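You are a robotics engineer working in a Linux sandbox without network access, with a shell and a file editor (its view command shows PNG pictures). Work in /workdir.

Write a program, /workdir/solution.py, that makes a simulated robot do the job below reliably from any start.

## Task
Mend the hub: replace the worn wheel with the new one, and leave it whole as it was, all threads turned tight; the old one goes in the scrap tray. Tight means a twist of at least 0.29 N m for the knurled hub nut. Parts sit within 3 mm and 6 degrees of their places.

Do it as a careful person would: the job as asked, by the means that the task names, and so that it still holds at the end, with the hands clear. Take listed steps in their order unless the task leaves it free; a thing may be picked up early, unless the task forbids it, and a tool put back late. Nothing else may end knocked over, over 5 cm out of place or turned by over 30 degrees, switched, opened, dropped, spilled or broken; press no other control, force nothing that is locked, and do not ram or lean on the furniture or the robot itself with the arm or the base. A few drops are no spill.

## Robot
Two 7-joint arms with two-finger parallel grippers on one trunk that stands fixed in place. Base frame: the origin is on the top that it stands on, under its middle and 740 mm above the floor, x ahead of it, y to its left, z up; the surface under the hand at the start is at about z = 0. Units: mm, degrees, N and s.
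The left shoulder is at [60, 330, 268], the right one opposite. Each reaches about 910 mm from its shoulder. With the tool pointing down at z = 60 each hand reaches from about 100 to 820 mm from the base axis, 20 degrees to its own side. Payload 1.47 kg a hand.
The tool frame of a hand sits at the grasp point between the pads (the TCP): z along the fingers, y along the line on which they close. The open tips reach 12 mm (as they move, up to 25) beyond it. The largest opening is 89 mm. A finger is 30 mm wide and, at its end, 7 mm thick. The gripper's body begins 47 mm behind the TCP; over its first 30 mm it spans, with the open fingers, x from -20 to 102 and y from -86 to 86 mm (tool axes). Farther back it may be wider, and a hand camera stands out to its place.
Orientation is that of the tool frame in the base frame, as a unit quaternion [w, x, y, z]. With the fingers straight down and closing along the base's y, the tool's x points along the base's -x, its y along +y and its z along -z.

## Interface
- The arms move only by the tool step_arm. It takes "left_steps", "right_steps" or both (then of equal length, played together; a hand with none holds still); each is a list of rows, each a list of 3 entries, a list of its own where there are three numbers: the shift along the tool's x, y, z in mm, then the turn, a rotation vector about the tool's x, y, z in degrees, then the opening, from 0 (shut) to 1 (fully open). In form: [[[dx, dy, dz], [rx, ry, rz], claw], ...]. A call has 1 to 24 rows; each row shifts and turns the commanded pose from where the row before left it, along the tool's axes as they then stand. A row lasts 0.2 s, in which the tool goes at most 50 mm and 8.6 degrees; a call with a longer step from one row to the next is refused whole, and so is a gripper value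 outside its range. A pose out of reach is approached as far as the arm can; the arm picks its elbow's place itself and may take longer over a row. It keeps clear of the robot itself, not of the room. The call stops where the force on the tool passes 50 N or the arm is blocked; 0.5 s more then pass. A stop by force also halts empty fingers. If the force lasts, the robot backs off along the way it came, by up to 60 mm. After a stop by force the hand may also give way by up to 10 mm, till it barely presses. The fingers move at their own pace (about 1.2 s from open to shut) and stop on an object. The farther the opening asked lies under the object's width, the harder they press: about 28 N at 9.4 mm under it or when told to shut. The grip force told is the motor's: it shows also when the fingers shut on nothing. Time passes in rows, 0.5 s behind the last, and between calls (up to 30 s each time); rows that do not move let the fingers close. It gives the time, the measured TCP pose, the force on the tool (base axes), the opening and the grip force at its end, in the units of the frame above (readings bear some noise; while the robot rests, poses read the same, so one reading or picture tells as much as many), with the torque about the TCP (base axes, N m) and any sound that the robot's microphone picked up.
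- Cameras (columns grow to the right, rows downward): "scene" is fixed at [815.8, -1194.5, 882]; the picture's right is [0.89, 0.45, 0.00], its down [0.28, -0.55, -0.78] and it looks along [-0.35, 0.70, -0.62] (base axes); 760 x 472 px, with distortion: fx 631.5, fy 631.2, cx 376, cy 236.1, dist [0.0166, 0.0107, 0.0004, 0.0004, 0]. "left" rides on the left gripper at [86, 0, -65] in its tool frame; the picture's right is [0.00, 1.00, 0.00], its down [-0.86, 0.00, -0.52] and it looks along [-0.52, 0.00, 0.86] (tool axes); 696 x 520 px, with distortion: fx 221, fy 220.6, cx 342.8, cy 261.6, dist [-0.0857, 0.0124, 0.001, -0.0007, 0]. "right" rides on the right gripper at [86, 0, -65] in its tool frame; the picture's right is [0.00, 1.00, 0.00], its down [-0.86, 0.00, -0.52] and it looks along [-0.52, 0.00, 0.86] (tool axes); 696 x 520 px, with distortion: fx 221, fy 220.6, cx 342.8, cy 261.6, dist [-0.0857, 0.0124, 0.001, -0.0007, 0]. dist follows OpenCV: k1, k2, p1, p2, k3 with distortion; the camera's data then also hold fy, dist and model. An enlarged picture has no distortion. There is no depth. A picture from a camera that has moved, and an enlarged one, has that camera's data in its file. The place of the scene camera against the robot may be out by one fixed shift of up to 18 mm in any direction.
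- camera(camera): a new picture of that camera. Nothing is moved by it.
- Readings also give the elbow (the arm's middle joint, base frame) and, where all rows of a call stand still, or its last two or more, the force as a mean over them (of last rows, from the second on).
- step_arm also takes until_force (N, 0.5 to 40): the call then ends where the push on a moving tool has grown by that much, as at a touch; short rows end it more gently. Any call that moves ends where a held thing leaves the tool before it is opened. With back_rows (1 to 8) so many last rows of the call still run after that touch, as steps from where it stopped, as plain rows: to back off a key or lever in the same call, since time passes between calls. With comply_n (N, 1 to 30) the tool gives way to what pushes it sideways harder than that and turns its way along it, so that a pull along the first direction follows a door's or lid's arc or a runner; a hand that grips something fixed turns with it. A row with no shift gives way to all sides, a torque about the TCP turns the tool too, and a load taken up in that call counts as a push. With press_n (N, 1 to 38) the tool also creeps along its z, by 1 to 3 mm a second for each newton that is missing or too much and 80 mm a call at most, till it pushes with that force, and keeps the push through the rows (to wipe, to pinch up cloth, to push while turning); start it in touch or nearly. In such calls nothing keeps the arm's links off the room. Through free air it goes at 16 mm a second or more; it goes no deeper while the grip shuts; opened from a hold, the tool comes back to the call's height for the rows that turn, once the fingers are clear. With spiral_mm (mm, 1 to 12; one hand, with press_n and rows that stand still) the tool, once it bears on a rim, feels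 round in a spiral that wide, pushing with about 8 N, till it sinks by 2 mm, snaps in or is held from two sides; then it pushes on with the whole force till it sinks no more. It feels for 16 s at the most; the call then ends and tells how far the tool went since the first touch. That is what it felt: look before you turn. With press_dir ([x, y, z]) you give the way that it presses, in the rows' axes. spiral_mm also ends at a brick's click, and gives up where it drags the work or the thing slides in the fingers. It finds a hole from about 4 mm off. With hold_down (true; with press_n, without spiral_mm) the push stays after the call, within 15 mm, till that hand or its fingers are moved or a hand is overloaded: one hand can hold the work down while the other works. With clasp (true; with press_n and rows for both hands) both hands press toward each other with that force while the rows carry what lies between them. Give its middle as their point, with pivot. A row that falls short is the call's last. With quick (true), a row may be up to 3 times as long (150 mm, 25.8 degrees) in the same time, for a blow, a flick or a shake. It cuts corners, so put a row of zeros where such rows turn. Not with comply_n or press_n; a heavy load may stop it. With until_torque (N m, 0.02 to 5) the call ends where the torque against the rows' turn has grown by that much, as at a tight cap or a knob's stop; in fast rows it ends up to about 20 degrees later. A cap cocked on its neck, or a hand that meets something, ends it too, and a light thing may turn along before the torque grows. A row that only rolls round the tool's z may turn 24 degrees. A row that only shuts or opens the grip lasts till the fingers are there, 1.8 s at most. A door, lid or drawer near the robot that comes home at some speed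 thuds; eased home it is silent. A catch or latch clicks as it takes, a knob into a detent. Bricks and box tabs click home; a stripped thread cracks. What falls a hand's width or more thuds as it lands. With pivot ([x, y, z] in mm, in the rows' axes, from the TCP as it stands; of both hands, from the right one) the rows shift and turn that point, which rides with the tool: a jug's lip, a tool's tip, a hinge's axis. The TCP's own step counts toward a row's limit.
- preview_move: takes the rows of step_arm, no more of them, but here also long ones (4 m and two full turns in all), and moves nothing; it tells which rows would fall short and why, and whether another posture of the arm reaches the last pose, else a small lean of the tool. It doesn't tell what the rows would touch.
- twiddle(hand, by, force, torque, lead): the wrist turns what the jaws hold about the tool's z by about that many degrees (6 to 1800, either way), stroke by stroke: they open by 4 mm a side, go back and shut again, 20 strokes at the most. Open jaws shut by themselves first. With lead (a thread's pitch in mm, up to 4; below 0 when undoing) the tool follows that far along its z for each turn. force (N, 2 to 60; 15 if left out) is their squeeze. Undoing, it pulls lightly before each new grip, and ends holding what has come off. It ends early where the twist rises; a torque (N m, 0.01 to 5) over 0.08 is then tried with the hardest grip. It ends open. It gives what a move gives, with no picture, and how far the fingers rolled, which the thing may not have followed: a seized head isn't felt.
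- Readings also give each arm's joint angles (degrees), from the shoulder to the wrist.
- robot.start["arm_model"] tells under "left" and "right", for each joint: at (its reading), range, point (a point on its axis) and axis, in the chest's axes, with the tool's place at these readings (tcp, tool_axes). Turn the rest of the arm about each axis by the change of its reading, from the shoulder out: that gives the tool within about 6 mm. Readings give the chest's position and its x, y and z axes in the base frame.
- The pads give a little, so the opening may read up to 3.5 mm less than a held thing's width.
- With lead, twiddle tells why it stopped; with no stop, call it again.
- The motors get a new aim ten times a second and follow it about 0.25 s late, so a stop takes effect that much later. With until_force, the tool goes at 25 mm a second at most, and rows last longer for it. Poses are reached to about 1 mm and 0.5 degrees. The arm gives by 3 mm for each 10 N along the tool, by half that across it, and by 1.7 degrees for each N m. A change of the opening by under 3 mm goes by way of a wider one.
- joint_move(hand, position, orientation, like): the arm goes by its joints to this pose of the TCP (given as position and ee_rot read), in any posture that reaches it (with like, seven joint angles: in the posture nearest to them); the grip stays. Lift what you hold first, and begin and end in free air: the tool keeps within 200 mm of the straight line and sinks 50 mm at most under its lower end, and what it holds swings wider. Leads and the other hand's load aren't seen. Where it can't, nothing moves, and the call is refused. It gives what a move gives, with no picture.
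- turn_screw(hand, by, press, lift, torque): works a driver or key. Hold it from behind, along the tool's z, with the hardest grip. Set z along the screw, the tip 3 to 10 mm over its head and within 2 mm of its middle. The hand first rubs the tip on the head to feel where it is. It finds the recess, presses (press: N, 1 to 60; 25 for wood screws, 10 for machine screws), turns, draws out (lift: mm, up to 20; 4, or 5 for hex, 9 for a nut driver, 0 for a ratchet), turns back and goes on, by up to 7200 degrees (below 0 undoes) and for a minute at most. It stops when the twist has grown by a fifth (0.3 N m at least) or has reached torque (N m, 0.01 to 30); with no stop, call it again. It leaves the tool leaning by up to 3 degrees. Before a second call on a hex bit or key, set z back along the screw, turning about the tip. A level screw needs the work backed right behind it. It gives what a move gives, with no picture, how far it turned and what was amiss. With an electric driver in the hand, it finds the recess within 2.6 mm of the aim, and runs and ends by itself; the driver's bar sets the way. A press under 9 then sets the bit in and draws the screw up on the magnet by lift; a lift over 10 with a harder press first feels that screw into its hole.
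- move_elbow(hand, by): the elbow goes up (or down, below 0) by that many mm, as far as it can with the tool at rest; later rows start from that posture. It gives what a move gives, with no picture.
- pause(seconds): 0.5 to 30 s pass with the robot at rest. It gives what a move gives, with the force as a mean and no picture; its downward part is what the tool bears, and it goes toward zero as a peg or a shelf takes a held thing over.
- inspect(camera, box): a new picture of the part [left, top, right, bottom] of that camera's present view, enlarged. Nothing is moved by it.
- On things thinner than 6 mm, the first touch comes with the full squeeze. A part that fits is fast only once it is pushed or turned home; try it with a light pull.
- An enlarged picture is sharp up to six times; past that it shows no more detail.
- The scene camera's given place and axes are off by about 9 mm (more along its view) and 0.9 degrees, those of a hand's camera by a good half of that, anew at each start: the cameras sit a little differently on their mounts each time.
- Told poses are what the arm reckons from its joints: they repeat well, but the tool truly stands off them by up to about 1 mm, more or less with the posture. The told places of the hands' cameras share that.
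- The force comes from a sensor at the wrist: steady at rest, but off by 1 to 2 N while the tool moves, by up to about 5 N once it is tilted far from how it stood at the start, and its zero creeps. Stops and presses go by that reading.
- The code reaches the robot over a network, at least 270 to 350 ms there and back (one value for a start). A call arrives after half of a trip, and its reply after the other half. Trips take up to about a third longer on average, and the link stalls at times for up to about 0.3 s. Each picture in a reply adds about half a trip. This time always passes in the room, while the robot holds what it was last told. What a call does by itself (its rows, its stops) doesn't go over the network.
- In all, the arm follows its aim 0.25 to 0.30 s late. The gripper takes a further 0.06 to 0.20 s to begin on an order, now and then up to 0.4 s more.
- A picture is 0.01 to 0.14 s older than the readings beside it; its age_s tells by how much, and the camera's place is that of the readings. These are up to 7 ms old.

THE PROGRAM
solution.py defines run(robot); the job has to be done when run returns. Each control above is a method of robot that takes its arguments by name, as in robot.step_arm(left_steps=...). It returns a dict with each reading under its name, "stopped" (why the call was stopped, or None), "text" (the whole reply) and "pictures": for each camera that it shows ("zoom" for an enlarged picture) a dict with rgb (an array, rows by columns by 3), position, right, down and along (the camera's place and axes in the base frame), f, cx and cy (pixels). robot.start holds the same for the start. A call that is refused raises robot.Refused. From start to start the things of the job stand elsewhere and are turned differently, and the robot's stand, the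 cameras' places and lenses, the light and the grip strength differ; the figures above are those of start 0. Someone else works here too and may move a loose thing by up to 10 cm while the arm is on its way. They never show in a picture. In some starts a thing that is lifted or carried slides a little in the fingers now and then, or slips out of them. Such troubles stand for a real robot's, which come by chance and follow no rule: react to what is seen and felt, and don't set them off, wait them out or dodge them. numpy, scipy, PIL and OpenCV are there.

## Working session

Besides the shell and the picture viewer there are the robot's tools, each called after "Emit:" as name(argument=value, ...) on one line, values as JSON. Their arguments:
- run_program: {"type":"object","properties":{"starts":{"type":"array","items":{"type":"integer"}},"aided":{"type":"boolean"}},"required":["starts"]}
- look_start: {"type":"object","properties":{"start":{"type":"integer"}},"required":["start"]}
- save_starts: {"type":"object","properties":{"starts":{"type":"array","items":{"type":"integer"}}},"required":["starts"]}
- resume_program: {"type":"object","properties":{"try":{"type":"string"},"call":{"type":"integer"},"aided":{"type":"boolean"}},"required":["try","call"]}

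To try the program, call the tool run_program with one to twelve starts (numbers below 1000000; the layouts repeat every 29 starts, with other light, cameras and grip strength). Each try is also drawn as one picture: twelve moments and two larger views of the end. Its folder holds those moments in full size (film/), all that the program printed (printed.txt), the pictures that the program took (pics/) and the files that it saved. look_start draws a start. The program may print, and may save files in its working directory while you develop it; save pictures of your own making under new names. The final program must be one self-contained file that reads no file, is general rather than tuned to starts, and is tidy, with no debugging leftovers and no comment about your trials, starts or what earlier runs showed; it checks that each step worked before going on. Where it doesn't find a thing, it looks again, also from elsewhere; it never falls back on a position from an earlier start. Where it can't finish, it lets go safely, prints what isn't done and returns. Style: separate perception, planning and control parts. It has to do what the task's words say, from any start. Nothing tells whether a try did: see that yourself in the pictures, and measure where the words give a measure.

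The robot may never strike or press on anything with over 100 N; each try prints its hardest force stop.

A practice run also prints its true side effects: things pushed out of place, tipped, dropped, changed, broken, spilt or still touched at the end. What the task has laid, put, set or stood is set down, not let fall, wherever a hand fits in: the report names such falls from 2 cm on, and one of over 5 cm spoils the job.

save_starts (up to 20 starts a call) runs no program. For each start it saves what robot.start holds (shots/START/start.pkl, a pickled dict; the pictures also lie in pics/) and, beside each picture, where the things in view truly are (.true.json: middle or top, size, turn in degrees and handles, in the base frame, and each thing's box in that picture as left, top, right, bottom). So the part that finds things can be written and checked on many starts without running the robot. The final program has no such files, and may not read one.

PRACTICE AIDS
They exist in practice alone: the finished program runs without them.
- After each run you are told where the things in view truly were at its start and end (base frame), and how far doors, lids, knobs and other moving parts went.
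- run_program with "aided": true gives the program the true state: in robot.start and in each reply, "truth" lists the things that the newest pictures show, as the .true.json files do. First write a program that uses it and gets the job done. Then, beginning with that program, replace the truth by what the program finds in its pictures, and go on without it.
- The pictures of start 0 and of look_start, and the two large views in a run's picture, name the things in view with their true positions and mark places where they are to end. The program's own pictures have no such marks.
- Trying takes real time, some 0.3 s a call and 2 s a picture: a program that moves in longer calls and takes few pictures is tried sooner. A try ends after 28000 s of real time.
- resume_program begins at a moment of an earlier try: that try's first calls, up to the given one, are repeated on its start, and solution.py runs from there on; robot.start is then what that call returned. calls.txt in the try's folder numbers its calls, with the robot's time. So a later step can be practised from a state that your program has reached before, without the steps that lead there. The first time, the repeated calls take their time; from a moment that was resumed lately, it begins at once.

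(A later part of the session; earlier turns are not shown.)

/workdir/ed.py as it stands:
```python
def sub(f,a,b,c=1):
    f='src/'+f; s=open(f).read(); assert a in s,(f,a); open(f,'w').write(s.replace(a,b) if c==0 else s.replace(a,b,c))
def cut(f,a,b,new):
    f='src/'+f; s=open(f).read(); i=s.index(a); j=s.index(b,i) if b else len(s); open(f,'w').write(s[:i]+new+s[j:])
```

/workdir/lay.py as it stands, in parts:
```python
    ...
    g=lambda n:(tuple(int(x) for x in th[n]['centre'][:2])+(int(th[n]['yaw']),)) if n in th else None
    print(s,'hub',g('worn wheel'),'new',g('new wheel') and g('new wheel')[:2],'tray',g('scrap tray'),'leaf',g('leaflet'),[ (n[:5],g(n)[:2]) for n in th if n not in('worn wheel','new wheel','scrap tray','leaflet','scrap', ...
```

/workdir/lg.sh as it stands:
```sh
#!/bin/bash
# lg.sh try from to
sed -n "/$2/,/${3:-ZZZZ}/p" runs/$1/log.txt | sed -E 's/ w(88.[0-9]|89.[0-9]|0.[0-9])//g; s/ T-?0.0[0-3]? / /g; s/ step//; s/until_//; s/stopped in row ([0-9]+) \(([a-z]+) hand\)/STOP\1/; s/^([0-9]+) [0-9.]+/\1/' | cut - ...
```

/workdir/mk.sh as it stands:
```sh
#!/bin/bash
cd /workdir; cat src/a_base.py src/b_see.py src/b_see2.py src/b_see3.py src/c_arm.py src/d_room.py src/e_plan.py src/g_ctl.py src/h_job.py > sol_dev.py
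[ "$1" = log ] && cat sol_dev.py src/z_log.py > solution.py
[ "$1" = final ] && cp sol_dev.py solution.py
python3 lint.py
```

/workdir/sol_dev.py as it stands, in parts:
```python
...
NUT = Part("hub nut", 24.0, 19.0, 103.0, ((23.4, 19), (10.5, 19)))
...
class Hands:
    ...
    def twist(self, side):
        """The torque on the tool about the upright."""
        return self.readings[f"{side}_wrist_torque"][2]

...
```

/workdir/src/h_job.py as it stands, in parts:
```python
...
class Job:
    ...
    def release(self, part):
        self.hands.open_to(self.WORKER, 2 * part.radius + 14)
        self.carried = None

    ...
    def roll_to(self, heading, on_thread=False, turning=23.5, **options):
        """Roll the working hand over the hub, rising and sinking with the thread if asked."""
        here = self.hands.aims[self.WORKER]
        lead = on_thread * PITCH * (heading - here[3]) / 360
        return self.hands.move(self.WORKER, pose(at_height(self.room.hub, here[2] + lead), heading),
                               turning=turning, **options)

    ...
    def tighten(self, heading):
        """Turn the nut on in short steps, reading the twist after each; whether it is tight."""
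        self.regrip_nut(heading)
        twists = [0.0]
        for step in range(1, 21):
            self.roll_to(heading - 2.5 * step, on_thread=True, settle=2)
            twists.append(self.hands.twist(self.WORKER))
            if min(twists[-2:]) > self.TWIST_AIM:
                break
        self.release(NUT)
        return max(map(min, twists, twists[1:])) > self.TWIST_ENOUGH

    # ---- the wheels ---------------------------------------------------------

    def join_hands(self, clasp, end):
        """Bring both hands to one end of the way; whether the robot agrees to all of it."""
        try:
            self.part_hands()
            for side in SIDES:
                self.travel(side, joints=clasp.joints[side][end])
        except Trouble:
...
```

```bash
cd /workdir; for s in 1 9 8; do grep -B6 -A40 "== tighten" runs/023_start$s/log.txt | sed -E 's/ step//; s/^([0-9]+) [0-9.]+/\1/; s/knurled hub //' | cut -c1-130 | head -32; done
```

```text
260 l[309.3 -131.2 127.8] h127.3 F[1.6 2.7 -0.2] T0.05 w46.5 {'until_torque': 0.2} 
261 l[308.4 -132.2 128.6] h127.7 F[-0.1 1.1 -0.4] T0.0 w62.1 
262 l[308.2 -131.7 128. ] h97.5 F[-0.4 1. -0.6] T0.0 w62.1 
263 l[308.8 -132. 128.4] h97.5 F[0. 0.7 -0.3] T-0.05 w46.5 
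     truth nut [308, -131, 112, -38, 0]
264 l[308. -129.7 127.3] h-48.3 F[0.7 0.7 0. ] T-0.35 w47.1 {'until_torque': 0.2} stopped in row 9 (left hand): the torque grew by
== tighten 
265 l[307.9 -129.5 127.2] h-47.3 F[-0.3 0.8 -0.4] T-0.01 w62.4 
266 l[307.7 -131.1 127.5] h-36.5 F[-0.4 0.9 -0.4] T0.0 w62.4 
267 l[308.9 -130.1 127.7] h-36.4 F[0.2 2. 0.4] T0.18 w48.0 
268 l[308.7 -130. 127.6] h-38.1 F[0.9 3.5 0.6] T0.45 w48.0 
269 l[308.8 -130.1 127.6] h-40.9 F[1.7 3. 0.2] T0.27 w47.7 
270 l[308.7 -130. 127.6] h-43.4 F[1.2 3. 0.1] T0.32 w47.7 
271 l[308.9 -130.2 127.6] h-46.2 F[0.5 3.9 0.6] T0.15 w47.1 
272 l[309. -130.3 127.5] h-48.6 F[1.5 3.9 0.2] T0.06 w47.1 
273 l[308.9 -130.2 127.5] h-51.2 F[2. 4.1 0.5] T0.01 w46.5 
274 l[308.9 -130.3 127.5] h-52.8 F[1.5 3.9 0.3] T0.54 w46.5 
     truth nut [308, -131, 112, -40, 0]
275 l[309. -130.3 127.5] h-54.8 F[0.9 3.3 0.3] T0.59 w46.5 
276 l[308.1 -131.5 127.5] h-56.5 F[0.5 1.5 -0.1] T-0.01 w61.5 
277 l[307.5 -130.6 171.9] h-56.5 F[-0.4 0.8 -0.3] T-0.01 w61.5 
278 l[307.7 -130.7 171.9] h-56.5 F[-0.1 0.7 -0.4] T0.0 w88.8 
279 l[308.4 -131.6 172.8] h-61.6 F[0.1 1. -0.5] T-0.01 w88.8 
  -> fit_rings  [ 308.6 -131.   103.1] 1.00
  -> locate left hub nut [ 308.6 -130.9  103. ]
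281 join l[270.1 39.7 400.5] h-49.9 F[0.3 0.8 0. ] T0.0 w88.8 
278 l[343.6 -166.8 126.4] h124.3 F[0.8 2.9 0.8] T-0.03 w46.0 {'until_torque': 0.2} 
279 l[343.5 -167.5 126.7] h124.3 F[0.7 0.7 0.4] T0.0 w62.0 
280 l[342.8 -167.3 126.2] h109.5 F[0.6 0. 0.4] T0.01 w62.0 
281 l[343.8 -167.7 126.5] h109.4 F[1.3 -0.2 0.6] T0.05 w48.0 
     truth nut [343, -166, 112, 29, 0]
282 l[342.6 -166.1 125.3] h17.5 F[0.5 0.5 0.7] T-0.36 w46.8 {'until_torque': 0.2} stopped in row 6 (left hand): the torque grew by
== tighten 
283 l[342.6 -166.1 125.3] h18.1 F[0.7 0.2 0.7] T0.01 w62.4 
284 l[343.2 -166.7 125.3] h-32.3 F[0.9 -0.1 0.3] T0.01 w62.4 
285 l[343. -165.8 125.5] h-32.2 F[1. 1. 1.] T-0.09 w47.6 
286 l[342.8 -165.7 125.4] h-34.0 F[1.2 2.9 1.2] T0.4 w47.6 
287 l[342.8 -165.7 125.4] h-36.7 F[1.7 3. 1.1] T0.29 w47.6 
288 l[343.1 -165.9 125.3] h-39.2 F[1.4 3.4 1.2] T0.19 w47.2 
289 l[343.3 -166. 125.3] h-41.7 F[1.7 3. 0.8] T0.14 w46.8 
290 l[343.5 -166.3 125.3] h-44.2 F[1.7 2.7 0.9] T0.04 w46.4 
291 l[343.5 -166.3 125.4] h-46.2 F[3.1 0.9 0.7] T0.52 w46.4 
     truth nut [343, -166, 112, 26, 0]
292 l[343.5 -166.3 125.4] h-48.7 F[3.5 1.2 0.6] T0.48 w46.0 
293 l[342.2 -166.9 125.8] h-49.7 F[1.4 0.4 0.4] T0.01 w61.6 
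294 l[342.5 -166.1 171.8] h-49.8 F[0.6 0.2 0.3] T0.01 w61.6 
295 l[342.9 -166.5 172.3] h-49.8 F[0.8 0.1 0.3] T0.01 w88.8 
296 l[342.6 -167.1 172.1] h-60.1 F[0.7 0.1 0.6] T0.01 w88.8 
  -> fit_rings  [ 343.1 -166.4  102.9] 1.00
  -> locate left hub nut [ 343.2 -166.4  103. ]
298 join l[270.1 40.1 400.4] h-50.2 F[0.7 0. 0.9] T0.01 w88.8 
292 l[308.5 -131.5 126.9] h128.2 F[-0.5 -5.6 0.7] T0.05 w46.4 {'until_torque': 0.2} 
293 l[308.5 -131.5 126.8] h127.9 F[-0.8 -0.8 0.5] T0.01 w62.0 
294 l[308.5 -129.9 126.5] h103.3 F[-1. -0.5 0.3] T-0.02 w62.0 
295 l[308. -130. 126.6] h103.1 F[-2.3 -0.3 0.8] T-0.02 w47.3 
     truth nut [308, -131, 112, -18, 0]
296 l[308.3 -131. 125.6] h-31.5 F[-0.4 1.5 0.2] T-0.23 w46.4 {'until_torque': 0.2} stopped in row 8 (left hand): the torque grew b
== tighten 
297 l[308.9 -131. 126.3] h-30.9 F[-0.7 -0.3 0.1] T0.01 w62.0 
298 l[308.8 -130.1 126.4] h-33.8 F[-0.9 -0.6 0.8] T0.0 w62.0 
299 l[308.5 -131.2 126.7] h-33.8 F[-1.3 -1.7 0.5] T-0.07 w46.4 
300 l[308.5 -131.2 126.7] h-35.6 F[-3.2 -3.8 0.6] T0.53 w46.4 
     truth nut [308, -131, 112, -21, 0]
301 l[308.5 -131.2 126.7] h-37.7 F[-3.1 -3.9 0.5] T0.61 w46.4 
302 l[308.5 -131.2 126.6] h-37.9 F[-1.1 -0.6 0.5] T0.0 w62.0 
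303 l[308.2 -130.4 171.4] h-38.7 F[-0.8 -0.7 0.1] T0.0 w61.6 
304 l[308.8 -130.7 171.8] h-38.6 F[-0.9 -0.6 0.3] T-0.01 w88.9 
305 join l[309.1 -130.3 173.6] h-61.5 F[-1. -0.5 0.3] T-0.01 w88.9 
  -> fit_rings  [ 308.4 -130.4  103.1] 1.00
  -> locate left hub nut [ 308.4 -130.3  103. ]
307 join l[270.5 40.4 400.3] h-50.1 F[-0.9 -0.3 0.5] T0.0 w88.9 
```

```bash
cd /workdir && cat > e2.py <<'EOF'
from ed import *
cut('h_job.py','''        twists = [0.0]''','''    # ---- the wheels''','''        greatest = 0.0
        for step in range(1, 26):
            self.roll_to(heading - 2.0 * step, on_thread=True, settle=2)
            greatest = max(greatest, self.hands.twist(self.WORKER))
            if greatest > self.TWIST_AIM:
                break
        self.release(NUT)
        return greatest > self.TWIST_ENOUGH

''')
EOF
grep -q "twists = \[0.0\]" src/h_job.py && python3 e2.py; ./mk.sh log; grep -n -A14 "def tighten" src/h_job.py
```

```text
387:    def tighten(self, heading):
388-        """Turn the nut on in short steps, reading the twist after each; whether it is tight."""
389-        self.regrip_nut(heading)
390-        greatest = 0.0
391-        for step in range(1, 26):
392-            self.roll_to(heading - 2.0 * step, on_thread=True, settle=2)
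393-            greatest = max(greatest, self.hands.twist(self.WORKER))
394-            if greatest > self.TWIST_AIM:
395-                break
396-        self.release(NUT)
397-        return greatest > self.TWIST_ENOUGH
398-
399-    # ---- the wheels ---------------------------------------------------------
400-
401-    def join_hands(self, clasp, end):
```

Emit:
run_program(starts=[14,15,16,17,18,19,21,22,23,24,25,26], aided=true)

```text
start 14: the program ran to its end; ended at 237 s after 128 calls; force stops 0; side effects: none; picture: runs/024_start14/film.png
truly, at the start (base frame, mm): new wheel middle [109.0, 149.0, 63.0], turned -81.0 degrees; outer flange middle [225.0, -110.0, 86.0], turned -90.0 degrees; keyed collar middle [225.0, -110.0, 98.0], turned -90.0 degrees; knurled hub nut middle [225.0, -110.0, 113.0], turned -90.0 degrees; worn wheel middle [225.0, -110.0, 73.0], turned -90.0 degrees; scrap top [291.0, -398.0, 4.0], turned -94.0 degrees; leaflet middle [541.0, -88.0, 133.0], turned -89.0 degrees; scrap tray middle [291.0, -398.0, 13.0], turned -94.0 degrees; duct tape middle [580.0, -560.0, 24.0], turned -90.0 degrees
truly, at the end (base frame, mm): new wheel middle [109.0, 149.0, 63.0], turned -81.0 degrees; outer flange middle [240.0, -51.0, 86.0], turned -87.0 degrees; keyed collar middle [355.0, -136.0, 5.0], turned -44.0 degrees; knurled hub nut middle [313.0, 30.0, 10.0], turned -66.0 degrees; worn wheel middle [225.0, -111.0, 73.0], turned -90.0 degrees; scrap top [291.0, -398.0, 4.0], turned -94.0 degrees; leaflet middle [541.0, -88.0, 133.0], turned -89.0 degrees; wheel rest middle [109.0, 149.0, 33.0], turned -81.0 degrees; scrap tray middle [291.0, -398.0, 13.0], turned -94.0 degrees
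Trouble: stopped in row 9 (left hand): the held thing left the tool; the commanded pose is now the measured one.
Trouble: the outer flange isn't in the fingers.
Trouble: the outer flange isn't in the fingers.
Trouble: the outer flange isn't in the fingers.
Not done: take off the outer flange; put the worn wheel in the scrap tray; fit the new wheel; refit the outer flange; refit the keyed collar; refit the hub nut; take the hands away

start 15: the program ran to its end; ended at 565 s after 269 calls; force stops 0; side effects: none; picture: runs/024_start15/film.png
truly, at the start (base frame, mm): new wheel middle [182.0, -49.0, 63.0], turned -67.0 degrees; outer flange middle [308.0, -202.0, 86.0], turned -45.0 degrees; keyed collar middle [308.0, -202.0, 98.0], turned -45.0 degrees; knurled hub nut middle [308.0, -202.0, 113.0], turned -45.0 degrees; worn wheel middle [308.0, -202.0, 73.0], turned -45.0 degrees; scrap top [506.0, -413.0, 4.0], turned -28.0 degrees; leaflet middle [472.0, 18.0, 133.0], turned -36.0 degrees; wheel rest middle [182.0, -49.0, 33.0], turned -67.0 degrees; scrap tray middle [506.0, -413.0, 13.0], turned -28.0 degrees
truly, at the end (base frame, mm): new wheel middle [308.0, -201.0, 73.0], turned -67.0 degrees; outer flange middle [308.0, -202.0, 86.0], turned -47.0 degrees; keyed collar middle [308.0, -202.0, 98.0], turned -47.0 degrees; knurled hub nut middle [308.0, -202.0, 112.0], turned 51.0 degrees; worn wheel middle [507.0, -398.0, 11.0], turned -45.0 degrees; scrap top [506.0, -413.0, 4.0], turned -28.0 degrees; leaflet middle [472.0, 18.0, 133.0], turned -36.0 degrees; wheel rest middle [182.0, -49.0, 33.0], turned -67.0 degrees
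The wheel is changed and the nut is tight.

start 16: the program ran to its end; ended at 656 s after 326 calls; force stops 0; side effects: none; picture: runs/024_start16/film.png
truly, at the start (base frame, mm): new wheel middle [122.0, -108.0, 63.0], turned -74.0 degrees; outer flange middle [343.0, -166.0, 86.0], turned -45.0 degrees; keyed collar middle [343.0, -166.0, 98.0], turned -45.0 degrees; knurled hub nut middle [343.0, -166.0, 113.0], turned -45.0 degrees; worn wheel middle [343.0, -166.0, 73.0], turned -45.0 degrees; scrap top [447.0, -371.0, 4.0], turned -73.0 degrees; leaflet middle [600.0, -45.0, 133.0], turned -54.0 degrees; scrap tray middle [447.0, -371.0, 13.0], turned -73.0 degrees
truly, at the end (base frame, mm): new wheel middle [342.0, -166.0, 73.0], turned -73.0 degrees; outer flange middle [343.0, -167.0, 86.0], turned -45.0 degrees; keyed collar middle [343.0, -166.0, 98.0], turned -45.0 degrees; knurled hub nut middle [343.0, -166.0, 112.0], turned 27.0 degrees; worn wheel middle [436.0, -365.0, 11.0], turned -45.0 degrees; scrap top [448.0, -372.0, 4.0], turned -73.0 degrees; wheel rest middle [122.0, -108.0, 33.0], turned -74.0 degrees; scrap tray middle [448.0, -372.0, 13.0], turned -73.0 degrees
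Trouble: stopped in row 7 (left hand): the held thing left the tool; the commanded pose is now the measured one.
Trouble: stopped in row 10 (left hand): the held thing left the tool; the commanded pose is now the measured one.
Trouble: stopped in row 8 (left hand): the held thing left the tool; the commanded pose is now the measured one.
The wheel is changed and the nut is tight.

start 17: the program ran to its end; ended at 598 s after 287 calls; force stops 0; side effects: none; picture: runs/024_start17/film.png
truly, at the start (base frame, mm): new wheel middle [218.0, 32.0, 63.0], turned -79.0 degrees; outer flange middle [343.0, -166.0, 86.0], turned -45.0 degrees; keyed collar middle [343.0, -166.0, 98.0], turned -45.0 degrees; knurled hub nut middle [343.0, -166.0, 113.0], turned -45.0 degrees; worn wheel middle [343.0, -166.0, 73.0], turned -45.0 degrees; scrap top [535.0, -372.0, 4.0], turned -48.0 degrees; leaflet middle [557.0, 43.0, 133.0], turned -44.0 degrees; wheel rest middle [218.0, 32.0, 33.0], turned -79.0 degrees; scrap tray middle [535.0, -372.0, 13.0], turned -48.0 degrees
truly, at the end (base frame, mm): new wheel middle [343.0, -166.0, 73.0], turned -80.0 degrees; outer flange middle [343.0, -166.0, 86.0], turned -46.0 degrees; keyed collar middle [343.0, -167.0, 98.0], turned -44.0 degrees; knurled hub nut middle [343.0, -166.0, 112.0], turned 25.0 degrees; worn wheel middle [537.0, -370.0, 11.0], turned -45.0 degrees; scrap top [537.0, -373.0, 4.0], turned -48.0 degrees; wheel rest middle [218.0, 32.0, 33.0], turned -79.0 degrees; leaflet middle [557.0, 43.0, 133.0], turned -44.0 degrees
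The wheel is changed and the nut is tight.

start 18: the program ran to its end; ended at 587 s after 283 calls; force stops 0; side effects: none; picture: runs/024_start18/film.png
truly, at the start (base frame, mm): new wheel middle [90.0, 113.0, 63.0], turned -15.0 degrees; outer flange middle [272.0, -96.0, 86.0], turned -45.0 degrees; keyed collar middle [272.0, -96.0, 98.0], turned -45.0 degrees; knurled hub nut middle [272.0, -96.0, 113.0], turned -45.0 degrees; worn wheel middle [272.0, -96.0, 73.0], turned -45.0 degrees; scrap top [488.0, -213.0, 4.0], turned -58.0 degrees; leaflet middle [579.0, 62.0, 133.0], turned -46.0 degrees; wheel rest middle [90.0, 113.0, 33.0], turned -15.0 degrees; scrap tray middle [488.0, -213.0, 13.0], turned -58.0 degrees
truly, at the end (base frame, mm): new wheel middle [272.0, -95.0, 73.0], turned -47.0 degrees; outer flange middle [272.0, -95.0, 86.0], turned -46.0 degrees; keyed collar middle [272.0, -96.0, 98.0], turned -45.0 degrees; knurled hub nut middle [272.0, -96.0, 112.0], turned -44.0 degrees; worn wheel middle [490.0, -212.0, 11.0], turned -46.0 degrees; scrap top [488.0, -213.0, 4.0], turned -58.0 degrees; wheel rest middle [91.0, 113.0, 33.0], turned -15.0 degrees; leaflet middle [579.0, 62.0, 133.0], turned -46.0 degrees
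The wheel is changed and the nut is tight.

start 19: the program ran to its end; ended at 577 s after 280 calls; force stops 0; side effects: none; picture: runs/024_start19/film.png
truly, at the start (base frame, mm): new wheel middle [178.0, 62.0, 63.0], turned -47.0 degrees; outer flange middle [308.0, -202.0, 86.0], turned -45.0 degrees; keyed collar middle [308.0, -202.0, 98.0], turned -45.0 degrees; knurled hub nut middle [308.0, -202.0, 113.0], turned -45.0 degrees; worn wheel middle [308.0, -202.0, 73.0], turned -45.0 degrees; scrap top [403.0, -461.0, 4.0], turned -16.0 degrees; leaflet middle [537.0, -73.0, 133.0], turned -50.0 degrees; scrap tray middle [403.0, -461.0, 13.0], turned -16.0 degrees; wheel rest middle [178.0, 62.0, 33.0], turned -47.0 degrees
truly, at the end (base frame, mm): new wheel middle [308.0, -202.0, 73.0], turned -47.0 degrees; outer flange middle [308.0, -202.0, 86.0], turned -46.0 degrees; keyed collar middle [307.0, -201.0, 98.0], turned -49.0 degrees; knurled hub nut middle [308.0, -202.0, 112.0], turned 28.0 degrees; worn wheel middle [393.0, -446.0, 11.0], turned -44.0 degrees; scrap top [403.0, -462.0, 4.0], turned -16.0 degrees; wheel rest middle [178.0, 62.0, 33.0], turned -47.0 degrees; scrap tray middle [403.0, -462.0, 13.0], turned -16.0 degrees; leaflet middle [537.0, -73.0, 133.0], turned -50.0 degrees
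The wheel is changed and the nut is tight.

start 21: the program ran to its end; ended at 594 s after 284 calls; force stops 0; side effects: none; picture: runs/024_start21/film.png
truly, at the start (base frame, mm): new wheel middle [93.0, -143.0, 63.0], turned -21.0 degrees; outer flange middle [308.0, -202.0, 86.0], turned -45.0 degrees; keyed collar middle [308.0, -202.0, 98.0], turned -45.0 degrees; knurled hub nut middle [308.0, -202.0, 113.0], turned -45.0 degrees; worn wheel middle [308.0, -202.0, 73.0], turned -45.0 degrees; scrap top [413.0, -400.0, 4.0], turned -29.0 degrees; leaflet middle [478.0, 15.0, 133.0], turned -35.0 degrees; scrap tray middle [413.0, -400.0, 13.0], turned -29.0 degrees
truly, at the end (base frame, mm): new wheel middle [307.0, -201.0, 73.0], turned -37.0 degrees; outer flange middle [308.0, -202.0, 86.0], turned -60.0 degrees; keyed collar middle [307.0, -202.0, 98.0], turned -46.0 degrees; knurled hub nut middle [308.0, -202.0, 112.0], turned 18.0 degrees; worn wheel middle [410.0, -384.0, 11.0], turned -45.0 degrees; scrap top [413.0, -400.0, 4.0], turned -29.0 degrees; leaflet middle [478.0, 15.0, 133.0], turned -35.0 degrees; scrap tray middle [413.0, -400.0, 13.0], turned -29.0 degrees
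The wheel is changed and the nut is tight.

start 22: the program ran to its end; ended at 455 s after 222 calls; force stops 0; side effects: none; picture: runs/024_start22/film.png
truly, at the start (base frame, mm): new wheel middle [174.0, 134.0, 63.0], turned -119.0 degrees; outer flange middle [275.0, -160.0, 86.0], turned -90.0 degrees; keyed collar middle [275.0, -160.0, 98.0], turned -90.0 degrees; knurled hub nut middle [275.0, -160.0, 113.0], turned -90.0 degrees; worn wheel middle [275.0, -160.0, 73.0], turned -90.0 degrees; scrap top [382.0, -491.0, 4.0], turned -92.0 degrees; leaflet middle [549.0, -135.0, 133.0], turned -98.0 degrees
truly, at the end (base frame, mm): new wheel middle [174.0, 134.0, 63.0], turned -119.0 degrees; outer flange middle [292.0, 53.0, 7.0], turned -90.0 degrees; keyed collar middle [101.0, -95.0, 5.0], turned -90.0 degrees; knurled hub nut middle [354.0, -12.0, 10.0], turned -18.0 degrees; worn wheel middle [378.0, -479.0, 11.0], turned -83.0 degrees; scrap top [384.0, -491.0, 4.0], turned -92.0 degrees; scrap tray middle [384.0, -491.0, 13.0], turned -92.0 degrees; wheel rest middle [174.0, 134.0, 33.0], turned -119.0 degrees
Trouble: the wheel isn't between the hands.
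Trouble: the worn wheel isn't to be found.
Trouble: the worn wheel isn't to be found.
Trouble: the worn wheel isn't to be found.
Not done: put the worn wheel in the scrap tray; fit the new wheel; refit the outer flange; refit the keyed collar; refit the hub nut; take the hands away

start 23: the program ran to its end; ended at 582 s after 279 calls; force stops 0; side effects: none; picture: runs/024_start23/film.png
truly, at the start (base frame, mm): new wheel middle [94.0, 104.0, 63.0], turned -31.0 degrees; outer flange middle [308.0, -131.0, 86.0], turned -45.0 degrees; keyed collar middle [308.0, -131.0, 98.0], turned -45.0 degrees; knurled hub nut middle [308.0, -131.0, 113.0], turned -45.0 degrees; worn wheel middle [308.0, -131.0, 73.0], turned -45.0 degrees; scrap top [534.0, -349.0, 4.0], turned -36.0 degrees; leaflet middle [550.0, -4.0, 133.0], turned -50.0 degrees; scrap tray middle [534.0, -349.0, 13.0], turned -36.0 degrees
truly, at the end (base frame, mm): new wheel middle [307.0, -131.0, 73.0], turned -56.0 degrees; outer flange middle [308.0, -131.0, 86.0], turned -46.0 degrees; keyed collar middle [308.0, -131.0, 98.0], turned -46.0 degrees; knurled hub nut middle [308.0, -131.0, 112.0], turned -10.0 degrees; worn wheel middle [534.0, -335.0, 11.0], turned -45.0 degrees; scrap top [535.0, -350.0, 4.0], turned -36.0 degrees; wheel rest middle [95.0, 104.0, 33.0], turned -31.0 degrees; leaflet middle [550.0, -4.0, 133.0], turned -50.0 degrees
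The wheel is changed and the nut is tight.

start 24: the program ran to its end; ended at 579 s after 275 calls; force stops 0; side effects: none; picture: runs/024_start24/film.png
truly, at the start (base frame, mm): new wheel middle [127.0, 121.0, 63.0], turned -37.0 degrees; outer flange middle [237.0, -131.0, 86.0], turned -45.0 degrees; keyed collar middle [237.0, -131.0, 98.0], turned -45.0 degrees; knurled hub nut middle [237.0, -131.0, 113.0], turned -45.0 degrees; worn wheel middle [237.0, -131.0, 73.0], turned -45.0 degrees; scrap top [325.0, -344.0, 4.0], turned -30.0 degrees; leaflet middle [519.0, 49.0, 133.0], turned -47.0 degrees; scrap tray middle [325.0, -344.0, 13.0], turned -30.0 degrees
truly, at the end (base frame, mm): new wheel middle [237.0, -131.0, 73.0], turned -36.0 degrees; outer flange middle [237.0, -131.0, 86.0], turned -46.0 degrees; keyed collar middle [237.0, -131.0, 98.0], turned -45.0 degrees; knurled hub nut middle [237.0, -131.0, 112.0], turned -18.0 degrees; worn wheel middle [326.0, -343.0, 11.0], turned -70.0 degrees; scrap top [325.0, -344.0, 4.0], turned -30.0 degrees; leaflet middle [519.0, 49.0, 133.0], turned -47.0 degrees; wheel rest middle [125.0, 121.0, 33.0], turned -37.0 degrees; scrap tray middle [325.0, -344.0, 13.0], turned -30.0 degrees
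The wheel is changed and the nut is tight.

start 25: the program ran to its end; ended at 577 s after 275 calls; force stops 0; side effects: none; picture: runs/024_start25/film.png
truly, at the start (base frame, mm): new wheel middle [105.0, 158.0, 63.0], turned -121.0 degrees; outer flange middle [225.0, -110.0, 86.0], turned -90.0 degrees; keyed collar middle [225.0, -110.0, 98.0], turned -90.0 degrees; knurled hub nut middle [225.0, -110.0, 113.0], turned -90.0 degrees; worn wheel middle [225.0, -110.0, 73.0], turned -90.0 degrees; scrap top [268.0, -333.0, 4.0], turned -85.0 degrees; duct tape middle [580.0, -560.0, 24.0], turned -90.0 degrees; leaflet middle [538.0, -155.0, 133.0], turned -88.0 degrees; scrap tray middle [268.0, -333.0, 13.0], turned -85.0 degrees
truly, at the end (base frame, mm): new wheel middle [225.0, -110.0, 73.0], turned -120.0 degrees; outer flange middle [225.0, -110.0, 86.0], turned -90.0 degrees; keyed collar middle [225.0, -110.0, 98.0], turned -90.0 degrees; knurled hub nut middle [225.0, -110.0, 112.0], turned -113.0 degrees; worn wheel middle [270.0, -333.0, 11.0], turned -90.0 degrees; scrap top [269.0, -335.0, 4.0], turned -85.0 degrees; scrap tray middle [269.0, -335.0, 13.0], turned -85.0 degrees; wheel rest middle [104.0, 157.0, 33.0], turned -121.0 degrees
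The wheel is changed and the nut is tight.

start 26: the program ran to its end; ended at 922 s after 434 calls; force stops 0; side effects: none; picture: runs/024_start26/film.png
truly, at the start (base frame, mm): new wheel middle [228.0, 210.0, 63.0], turned -77.0 degrees; outer flange middle [225.0, -110.0, 86.0], turned -90.0 degrees; keyed collar middle [225.0, -110.0, 98.0], turned -90.0 degrees; knurled hub nut middle [225.0, -110.0, 113.0], turned -90.0 degrees; worn wheel middle [225.0, -110.0, 73.0], turned -90.0 degrees; scrap top [280.0, -350.0, 4.0], turned -73.0 degrees; leaflet middle [535.0, -25.0, 133.0], turned -89.0 degrees; duct tape middle [580.0, -560.0, 24.0], turned -90.0 degrees; scrap tray middle [280.0, -350.0, 13.0], turned -73.0 degrees
truly, at the end (base frame, mm): new wheel middle [225.0, -110.0, 73.0], turned -80.0 degrees; outer flange middle [225.0, -110.0, 86.0], turned -88.0 degrees; keyed collar middle [225.0, -110.0, 98.0], turned -90.0 degrees; knurled hub nut middle [225.0, -110.0, 112.0], turned -125.0 degrees; worn wheel middle [289.0, -339.0, 11.0], turned -97.0 degrees; scrap top [281.0, -351.0, 4.0], turned -73.0 degrees; leaflet middle [535.0, -25.0, 133.0], turned -89.0 degrees; wheel rest middle [227.0, 209.0, 33.0], turned -77.0 degrees; scrap tray middle [281.0, -351.0, 13.0], turned -73.0 degrees
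Trouble: the hub nut isn't on its seat.
Trouble: the hub nut isn't on its seat.
The wheel is changed and the nut is tight.
```

```bash
cd /workdir && grep -E "leant|truth leaflet|thud|crack" runs/024_*/log.txt | cut -c1-60,130-260; ./lg.sh 024_start14 "take_off outer" "" 170 | head -42
```

```text
runs/024_start16/log.txt:233 475.1 step l[289.5 -100.3 153.1 held thing left the tool; the commanded pose is now the heard: thud
== take_off outer flange
90 join l[225.3 -110.2 172.4] h-69.5 F[0.5 -0.2 0.4] 
  -> fit_rings  [ 225.  -110.    78.8] 0.97
  -> locate left outer flange [ 225.  -110.1   79. ]
92 l[225.1 -110.6 124.3] h-69.3 F[-0.1 -0.5 0.1] w76.4 
93 l[225.2 -110.6 101.3] h-69.3 F[0.1 0. 0.3] w76.4 {'force': 8} 
94 l[225.3 -110.5 101.4] h-69.3 F[0.3 0.1 0.3] w57.2 
  -> fit_rings  [ 224.8 -110.    79.4] 0.88
     truth outer flange [225, -109, 134, -90, 0]
96 l[225.6 -110. 149.8] h-69.3 F[0.4 -0.1 -2.4] w57.2 
     truth outer flange [239, -51, 86, -88, 0]
97 l[258.5 38. 148.4] h-69.1 F[0.5 0. 0. ] w37.6 STOP9: the held thing left the tool; the commanded pose is now the 
  !! take_off outer flange STOP9: the held thing left the tool; the commanded pose is now the measured one
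== let_go 
98 l[257.5 36.5 150.7] h-69.3 F[0.4 -0.1 0.2] w37.6 
99 l[257.4 36.6 150.5] h-69.3 F[0.4 -0. 0.2] w49.6 
100 l[257. 36.9 172.4] h-69.2 F[0.1 -0.2 0.4] w49.6 
101 l[257.1 36.9 172.2] h-69.2 F[-0. -0.2 0.2] 
== take_off outer flange
102 join l[224.8 -110.4 171.6] h-29.4 F[0.1 0.2 0.3] 
  -> fit_rings  [ 239.6 -119.4   94. ] 0.93
  -> locate left outer flange [ 239.6 -119.4   94. ]
104 l[239.6 -119.1 171.9] h-29.5 F[0. -0.2 0. ] 
105 l[239.6 -118.6 138.8] h-29.5 F[0.1 0. 0. ] w76.4 
106 l[239.7 -118.8 116.8] h-29.5 F[-0.2 0.3 -0.2] w76.4 {'force': 8} 
107 l[239.7 -118.8 116.9] h-29.5 F[0. 0.1 0.1] w37.6 
  !! take_off outer flange the outer flange isn't in the fingers
== let_go 
108 l[239.7 -118.8 116.8] h-29.5 F[0.2 -0.1 0.1] w49.6 
109 l[240.1 -118.9 172.7] h-29.5 F[0.4 0.2 0.1] w49.6 
110 l[240.3 -119.1 172.7] h-29.5 F[0.2 -0.1 0.3] 
== take_off outer flange
111 join l[239.6 -119.9 171.3] h12.1 F[0.3 -0.2 -0.2] 
  -> fit_rings  [ 243.2 -110.    92.5] 0.91
  -> locate left outer flange [ 244.2 -109.9   94. ]
113 l[243.9 -109.1 171.8] h11.9 F[0.1 0. 0.1] 
114 l[244. -109.3 139.6] h11.9 F[0.1 -0.2 0. ] w76.4 
115 l[244.2 -109.4 117.6] h11.9 F[0.6 -0.1 0.1] w76.4 {'force': 8} 
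116 l[244.2 -109.2 117.5] h11.9 F[0.3 -0.1 0.1] w37.6 
  !! take_off outer flange the outer flange isn't in the fingers
== let_go 
117 l[244.2 -109.2 117.5] h11.9 F[0.3 -0. 0.1] w49.6 
```

```bash
cd /workdir && ./lg.sh 024_start22 "== scrap" "" 170 | head -75
```

```text
== scrap_wheel 
103 join l[269.7 39.5 399.4] h-50.1 F[0.5 0. 0. ] 
104 join r[345.4 -471.9 289.5] h-26.2 F[-0.3 -0.1 -0.4] 
  -> find_tray  Placed(place=array([ 384., -490.,    0.]), angle=-90.0)
  -> fit_tray  Placed(place=array([ 384.4, -489.1,    0. ]), angle=np.float64(-92.11075013966396))
  -> clasps worn wheel 13.1 [ 275.8 -159.9   66.   107.9   15. ] [ 372.2 -480.2    4.   123.9   22. ]
106 join r[299.8 -500.3 399.7] h-35.0 F[-0.1 -0.2 -0.1] 
107 join l[247.9 -73.9 153.6] h-162.2 F[0.7 0. 0.7] 
108 join r[299.4 -233.5 138.4] h-72.0 F[-0.6 0.1 -0.2] 
109 prev  every row is in reach
110 prev  every row is in reach
111 l[247.9 -73.9 153.7] h-162.1 F[0.8 0. 0.5] w2.3 
112 l[248.4 -74.6 153.4] h-162.1 F[0.5 0. 0.4] r[299.4 -233.5 138.4] h-72.0 F[0. 0.4 -0.2] 
  -> fit_rings  [ 274.7 -157.6   65.4] 0.73
114 l[247.7 -71.5 115.3] h-162.1 F[0.8 -0.2 0.7] r[300.3 -236.1 100.8] h-72.0 F[-0.1 0.2 -0.4] 
115 l[247.6 -71.4 93.4] h-162.1 F[0.6 -0. 0.6] r[300.5 -236. 78.4] h-72.0 F[-0.1 -0.1 -0.1] {'force': 8} 
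116 l[249.7 -77.1 92.9] h-162.2 F[-0.2 4.2 1.2] T-0.04 r[297.7 -230. 78.2] h-71.8 F[0.3 -5.9 1.1] T0.18 
117 l[249.8 -77.4 92.9] h-162.2 F[-1.2 7.2 2.8] T-0.06 r[297.6 -229.9 78.2] h-71.8 F[2.3 -9.8 1.3] T0.2 
118 l[250.3 -77.9 93.2] h-162.3 F[-3.9 13. 4.4] T-0.1 r[297.2 -230. 78.3] h-72.0 F[5.8 -18.9 -0.2] T0.17 
119 l[250.3 -77.9 93.2] h-162.2 F[-2.5 12.9 1.3] T-0.09 r[297. -229.8 78.3] h-72.2 F[6.8 -18.5 -2.5] T0.11 
120 l[250.3 -78.2 93.3] h-162.2 F[-4.3 17. 3.7] T-0.1 r[297.2 -229.8 78.2] h-72.0 F[4.2 -16.3 -0.5] T0.16 
121 l[250.5 -78.1 93.3] h-162.3 F[-3.7 13.9 -0.7] T-0.11 r[296.9 -229.9 78.2] h-72.3 F[6.3 -18.3 -2.7] T0.07 
     truth worn wheel [275, -160, 74, -92, 0]
122 l[250.5 -77.9 95.1] h-162.2 F[-3.4 13.3 -1.7] T-0.1 r[296.6 -230.3 80.3] h-72.5 F[7.5 -18. -4.9] T-0.06 
     truth worn wheel [275, -160, 80, -91, 0]
123 l[250.2 -78.3 100.7] h-162.2 F[-4.2 16.4 -1.4] T-0.11 r[297. -230.1 86.1] h-72.0 F[5.2 -16.7 -3.8] T0.11 
     truth worn wheel [275, -160, 89, -91, 0]
124 l[250.2 -78.2 109.5] h-162.2 F[-5.2 17.2 -1.1] T-0.12 r[296.9 -230.1 94.5] h-72.3 F[5.9 -16.9 -3.7] T0.04 
     truth worn wheel [275, -160, 133, -91, 0]
125 l[250.8 -78.9 153.4] h-162.3 F[-5.1 17.2 -1.2] T-0.13 r[297.6 -230.7 139. ] h-72.2 F[5.6 -17.1 -3.4] T0.04 
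     truth worn wheel [289, -205, 133, -87, 1]
126 l[258.8 -125.6 152.8] h-158.2 F[-5.1 18.6 -0.9] T-0.11 r[316.8 -274. 139.5] h-68.0 F[5.5 -18.8 -4.1] T0.34 
     truth worn wheel [319, -298, 134, -83, 0]
127 l[282.3 -220.3 153.8] h-154.3 F[-4.4 16.9 -1. ] T-0.09 r[351.3 -364.3 140.6] h-63.8 F[4.7 -16.7 -3.6] T0.5 
     truth worn wheel [345, -390, 133, -78, 1]
128 l[302. -314.7 151.8] h-150.3 F[-4.4 16.6 -1.2] T-0.09 r[382.1 -453.7 139.9] h-59.3 F[5. -16.7 -3.4] T0.69 
     truth worn wheel [372, -481, 133, -74, 0]
129 l[323.6 -409. 152.6] h-146.2 F[-5.9 16.9 -1.2] T-0.07 r[413.3 -542.7 139.6] h-55.4 F[6.3 -16.8 -3.1] T0.74 
130 l[323.2 -407.5 152.5] h-146.3 F[-6.4 18.2 -1.4] T-0.08 r[413.1 -541.2 139.3] h-55.4 F[6.6 -17.9 -3. ] T0.77 
     truth worn wheel [372, -480, 115, -74, 2]
131 l[323.3 -407.9 134.4] h-146.2 F[-6. 17.9 -1.1] T-0.09 r[413.7 -541.2 122.6] h-55.3 F[6.4 -17.7 -3.5] T0.78 
     truth worn wheel [375, -478, 28, -76, 14]
132 l[324.2 -407.3 57.4] h-146.0 F[-3.9 14.6 -0. ] r[412.6 -539.8 42. ] h-55.5 F[4.1 -14.3 -2.9] T0.7 
     truth worn wheel [375, -479, 25, -76, 12]
133 l[324.6 -407.4 51.8] h-145.9 F[-3.7 16.4 -0.5] T0.06 r[412.2 -540.1 39.7] h-55.4 F[4.3 -16.2 -2.3] T0.76 
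     truth worn wheel [377, -479, 23, -77, 10]
134 l[325.1 -408.4 48.9] h-145.9 F[-3.7 17.4 -0.6] T0.08 r[412.9 -539.9 37.1] h-55.4 F[3.8 -17.3 -2.4] T0.83 
     truth worn wheel [376, -479, 21, -77, 8]
135 l[324.9 -408.5 46.6] h-145.8 F[-3.6 18.7 -0.2] T0.1 r[411.9 -539.4 33.8] h-55.3 F[4.3 -18.7 -2.4] T0.91 
     truth worn wheel [376, -478, 19, -77, 7]
136 l[324.7 -408.1 44.3] h-145.8 F[-3.7 18.7 0.1] T0.11 r[411.8 -539.2 31.3] h-55.3 F[4.4 -19. -1.4] T0.85 
137 l[324.5 -409.1 42.7] h-145.7 F[-2.6 18.2 1.3] T0.11 r[412.4 -539.7 30.1] h-55.0 F[1.5 -19.2 3.1] T1.05 
     truth worn wheel [376, -478, 21, -77, 8]
138 l[323.1 -408.8 47. ] h-145.8 F[-3.8 18.6 -0.6] T0.1 r[411.7 -539.1 33.1] h-55.3 F[4.4 -18.3 -3.6] T0.86 
     truth worn wheel [373, -474, 20, -77, 8]
139 l[320.5 -404.5 46.8] h-145.8 F[-3.8 18. -0.3] T0.11 r[408.5 -534.6 32.6] h-55.4 F[4.7 -18. -3. ] T0.84 
140 l[320.4 -404.8 45.3] h-145.8 F[-4.3 17.6 0.7] T0.11 r[409.5 -535. 31.1] h-55.3 F[3.1 -17.7 -0.7] T0.88 
     truth worn wheel [374, -474, 18, -77, 6]
141 l[320.4 -405.1 42.6] h-145.8 F[-4.8 18.5 2.2] T0.1 r[409.5 -534.8 30. ] h-55.2 F[2.9 -17.9 3.1] T0.96 
     truth worn wheel [373, -473, 20, -78, 7]
142 l[321.2 -403.9 45.8] h-145.7 F[-3.5 18.4 -0.6] T0.13 r[408.1 -534.1 31.9] h-55.3 F[4.2 -18.1 -3.5] T0.87 
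     truth worn wheel [379, -481, 20, -78, 7]
143 l[326. -412.4 46. ] h-145.8 F[-4.2 18.4 -0.2] T0.14 r[413.3 -542.2 32.1] h-55.3 F[4.5 -17.5 -2.9] T0.84 
144 l[326.2 -412.8 44.1] h-145.8 F[-4.6 18.3 0.8] T0.14 r[413.5 -542.8 31.1] h-55.3 F[3.5 -16.7 0. ] T0.91 
     truth worn wheel [380, -483, 18, -77, 6]
145 l[327.1 -414.1 42.5] h-145.8 F[-4.9 19.4 2.8] T0.16 r[415. -543.4 30. ] h-54.8 F[1.6 -17.9 4. ] T1.13 
     truth scrap tray [384, -491, 13, -92, 0]
146 l[327.2 -412.9 45. ] h-145.7 F[-3.8 18.9 -0.5] T0.16 r[414.2 -542.5 31.7] h-55.0 F[4.4 -18.8 -2.8] T0.89 
     truth worn wheel [374, -480, 20, -79, 7]
147 l[321.3 -410.9 45.2] h-145.6 F[-2.8 18.5 -0.3] T0.17 r[406.6 -540.9 32. ] h-55.0 F[4.2 -18.4 -2.9] T0.88 
148 l[321. -411.9 44.4] h-145.8 F[-3.2 17.6 1.4] T0.16 r[407.1 -541.4 30.7] h-55.0 F[1.2 -17.9 1.6] T0.99 
149 l[320.7 -411.3 47.7] h-145.5 F[-2.9 18.6 -0.4] T0.17 r[406.6 -540.9 34.2] h-55.1 F[3.5 -18. -3.1] T0.88 
     truth worn wheel [382, -475, 22, -79, 9]
150 l[329. -406. 48.9] h-145.6 F[-3.3 17.8 -0.2] T0.19 r[415.1 -535. 35.2] h-55.2 F[3.1 -17.9 -2.8] T0.84 
     truth worn wheel [382, -475, 20, -79, 7]
```

```bash
cd /workdir && grep -B4 -A8 "!! put_on" runs/024_start26/log.txt | grep -E "fit_rings|locate|!!|join" | cut -c1-140; tail -5 runs/024_start26/log.txt | cut -c1-140; grep -B1 "locate left hub nut" runs/02[034]_*/log.txt | grep fit_rings | awk '{print $1,$(NF-1),$NF}' | sed 's/runs.//; s/.log.txt-//' | awk '$2+0>50' | tr '\n' ';'; ls runs/024_start26/pics | grep zoom.png | tail -14
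```

```text
282 592.5 join l[226.1 -110.7 173.6] h-69.4 F[0.2 0.2 -0.5] T-0.02 w88.8 
  -> fit_rings  [ 224.7 -109.   100.4] 1.00
  -> locate left hub nut [ 224.7 -109.   100.4]
  !! put_on hub nut the hub nut isn't on its seat
284 595.2 join l[224.7 -109.2 172.4] h-29.4 F[0. -0.1 -0.2] T-0.02 w88.8 
  -> fit_rings  [ 224.  -110.1  100.7] 1.00
  -> locate left hub nut [ 223.8 -109.9  100.4]
  -> fit_rings  [ 224.  -109.8  100.3] 1.00
  -> locate left hub nut [ 224.  -109.8  100.3]
  !! put_on hub nut the hub nut isn't on its seat
358 756.5 join l[223.6 -109.4 172.2] h10.7 F[0. -0.2 -0.3] T-0.01 w88.8 
  -> fit_rings  [ 223.8 -111.2  100.7] 0.99
  -> locate left hub nut [ 223.4 -111.3  100.3]
431 916.5 step l[225.7 -109.4 172.1] h-50.8 F[-0.1 0.3 0.1] T-0.01 w88.8 
432 918.8 join l[225.8 -110.2 172.7] h10.6 F[-0.2 0.5 -0.3] T-0.01 w88.8 
  -> fit_rings  [ 223.9 -111.   100.5] 1.00
  -> locate left hub nut [ 225.7 -110.7  103. ]
434 922.1 join l[270.3 39.9 400.4] h-50.1 F[-0.7 0.1 -0.3] T-0.01 w88.8 
020_start12 102.8] 0.97;020_start12 102.9] 1.00;020_start13 102.9] 0.94;020_start13 103.2] 1.00;020_start20 101.5] 0.83;020_start27 101.2] 0.99;020_start27 101.2] 1.00;020_start6 102.9] 0.94;020_start7 102.9] 1.00;023_start1 103.2] 0.97;023_start1 103.1] 1.00;023_start10 102.8] 0.97;023_start11 103.1] 0.98;023_start11 103.2] 1.00;023_start2 101.7] 0.99;023_start2 101.1] 1.00;023_start3 101.2] 1.00;023_start3 103.6] 1.00;023_start4 102.6] 0.95;023_start4 102.3] 1.00;023_start5 102.8] 0.99;023_start6 103.1] 1.00;023_start8 102.7] 0.97;023_start8 103.1] 1.00;023_start9 102.4] 0.93;023_start9 102.9] 1.00;024_start14 103.3] 0.98;024_start15 103.1] 1.00;024_start16 102.3] 0.97;024_start16 102.5] 1.00;024_start17 102.6] 0.97;024_start17 102.5] 0.99;024_start18 103.2] 0.98;024_start19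 102.5] 0.98;024_start19 102.5] 1.00;024_start21 102.9] 0.98;024_start21 102.8] 0.99;024_start22 103.2] 0.97;024_start23 103.1] 0.99;024_start23 102.2] 0.98;024_start24 102.8] 0.98;024_start24 102.9] 1.00;024_start25 103.3] 0.98;024_start25 103.3] 1.00;024_start26 100.4] 0.99;024_start26 100.4] 1.00;024_start26 100.7] 1.00;024_start26 100.3] 1.00;024_start26 100.7] 0.99;024_start26 100.5] 1.00;257_zoom.png
266_zoom.png
269_zoom.png
275_zoom.png
284_zoom.png
286_zoom.png
293_zoom.png
329_zoom.png
331_zoom.png
369_zoom.png
407_zoom.png
409_zoom.png
448_zoom.png
487_zoom.png
```

```bash
cd /workdir && grep -B3 -A22 "held thing left.*now the" runs/024_start16/log.txt | grep -E "truth|held|fit_rings|likely|locate" | sed -E 's/ step//; s/array//g; s/ +/ /g' | cut -c1-190
```

```text
 -> fit_rings [ 341.2 -165.5 92.7] 1.00
82 165.9 l[342. -165.4 146.5] h-60.4 F[-0.4 0.1 0. ] T0.01 w23.6 stopped in row 7 (left hand): the held thing left the tool; the commanded pose is now the 
 !! take_off keyed collar stopped in row 7 (left hand): the held thing left the tool; the commanded pose is now the measured one
 -> fit_rings [ 341.2 -166. 93. ] 0.97
 -> locate left keyed collar [ 341.2 -166. 93. ]
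 truth keyed collar [343, -167, 132, -45, 0]
 truth keyed collar [186, 33, 24, -1, 1]
 truth keyed collar [186, 33, 12, 0, 0]
 truth keyed collar [187, 32, 5, 0, 0]
 truth keyed collar [188, 32, 132, 0, 0]
 truth keyed collar [238, -34, 5, -18, 0]
233 475.1 l[289.5 -100.3 153.1] h-31.8 F[0.3 0.4 0. ] T0.0 w23.6 stopped in row 10 (left hand): the held thing left the tool; the commanded pose is now the heard: thud
 !! put_on keyed collar stopped in row 10 (left hand): the held thing left the tool; the commanded pose is now the measured one
 -> fit_rings [195.1 19.9 -0.9] 0.00
 -> likely_places keyed collar [([237.6, -34.5, 0. ]), ([235.6, -30.5, 17. ])]
 -> fit_rings [237. -34.3 -0.4] 1.00
 -> locate left keyed collar [237.2 -34.3 0. ]
 truth keyed collar [239, -36, 5, -20, 0]
250 507.2 l[238.1 -36. 108.8] h-98.8 F[-0.1 -1.3 1.7] T-0.01 w24.0 stopped in row 8 (left hand): the held thing left the tool; the commanded pose is now the 
 !! put_on keyed collar stopped in row 8 (left hand): the held thing left the tool; the commanded pose is now the measured one
 -> fit_rings [238. -36.2 -0.2] 1.00
 -> locate left keyed collar [238. -36.2 0. ]
 truth keyed collar [239, -36, 132, -20, 0]
 truth keyed collar [343, -167, 132, -95, 0]
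 -> fit_rings [ 341.5 -166. 126.8] 0.99
 truth keyed collar [343, -166, 132, -45, 0]
```

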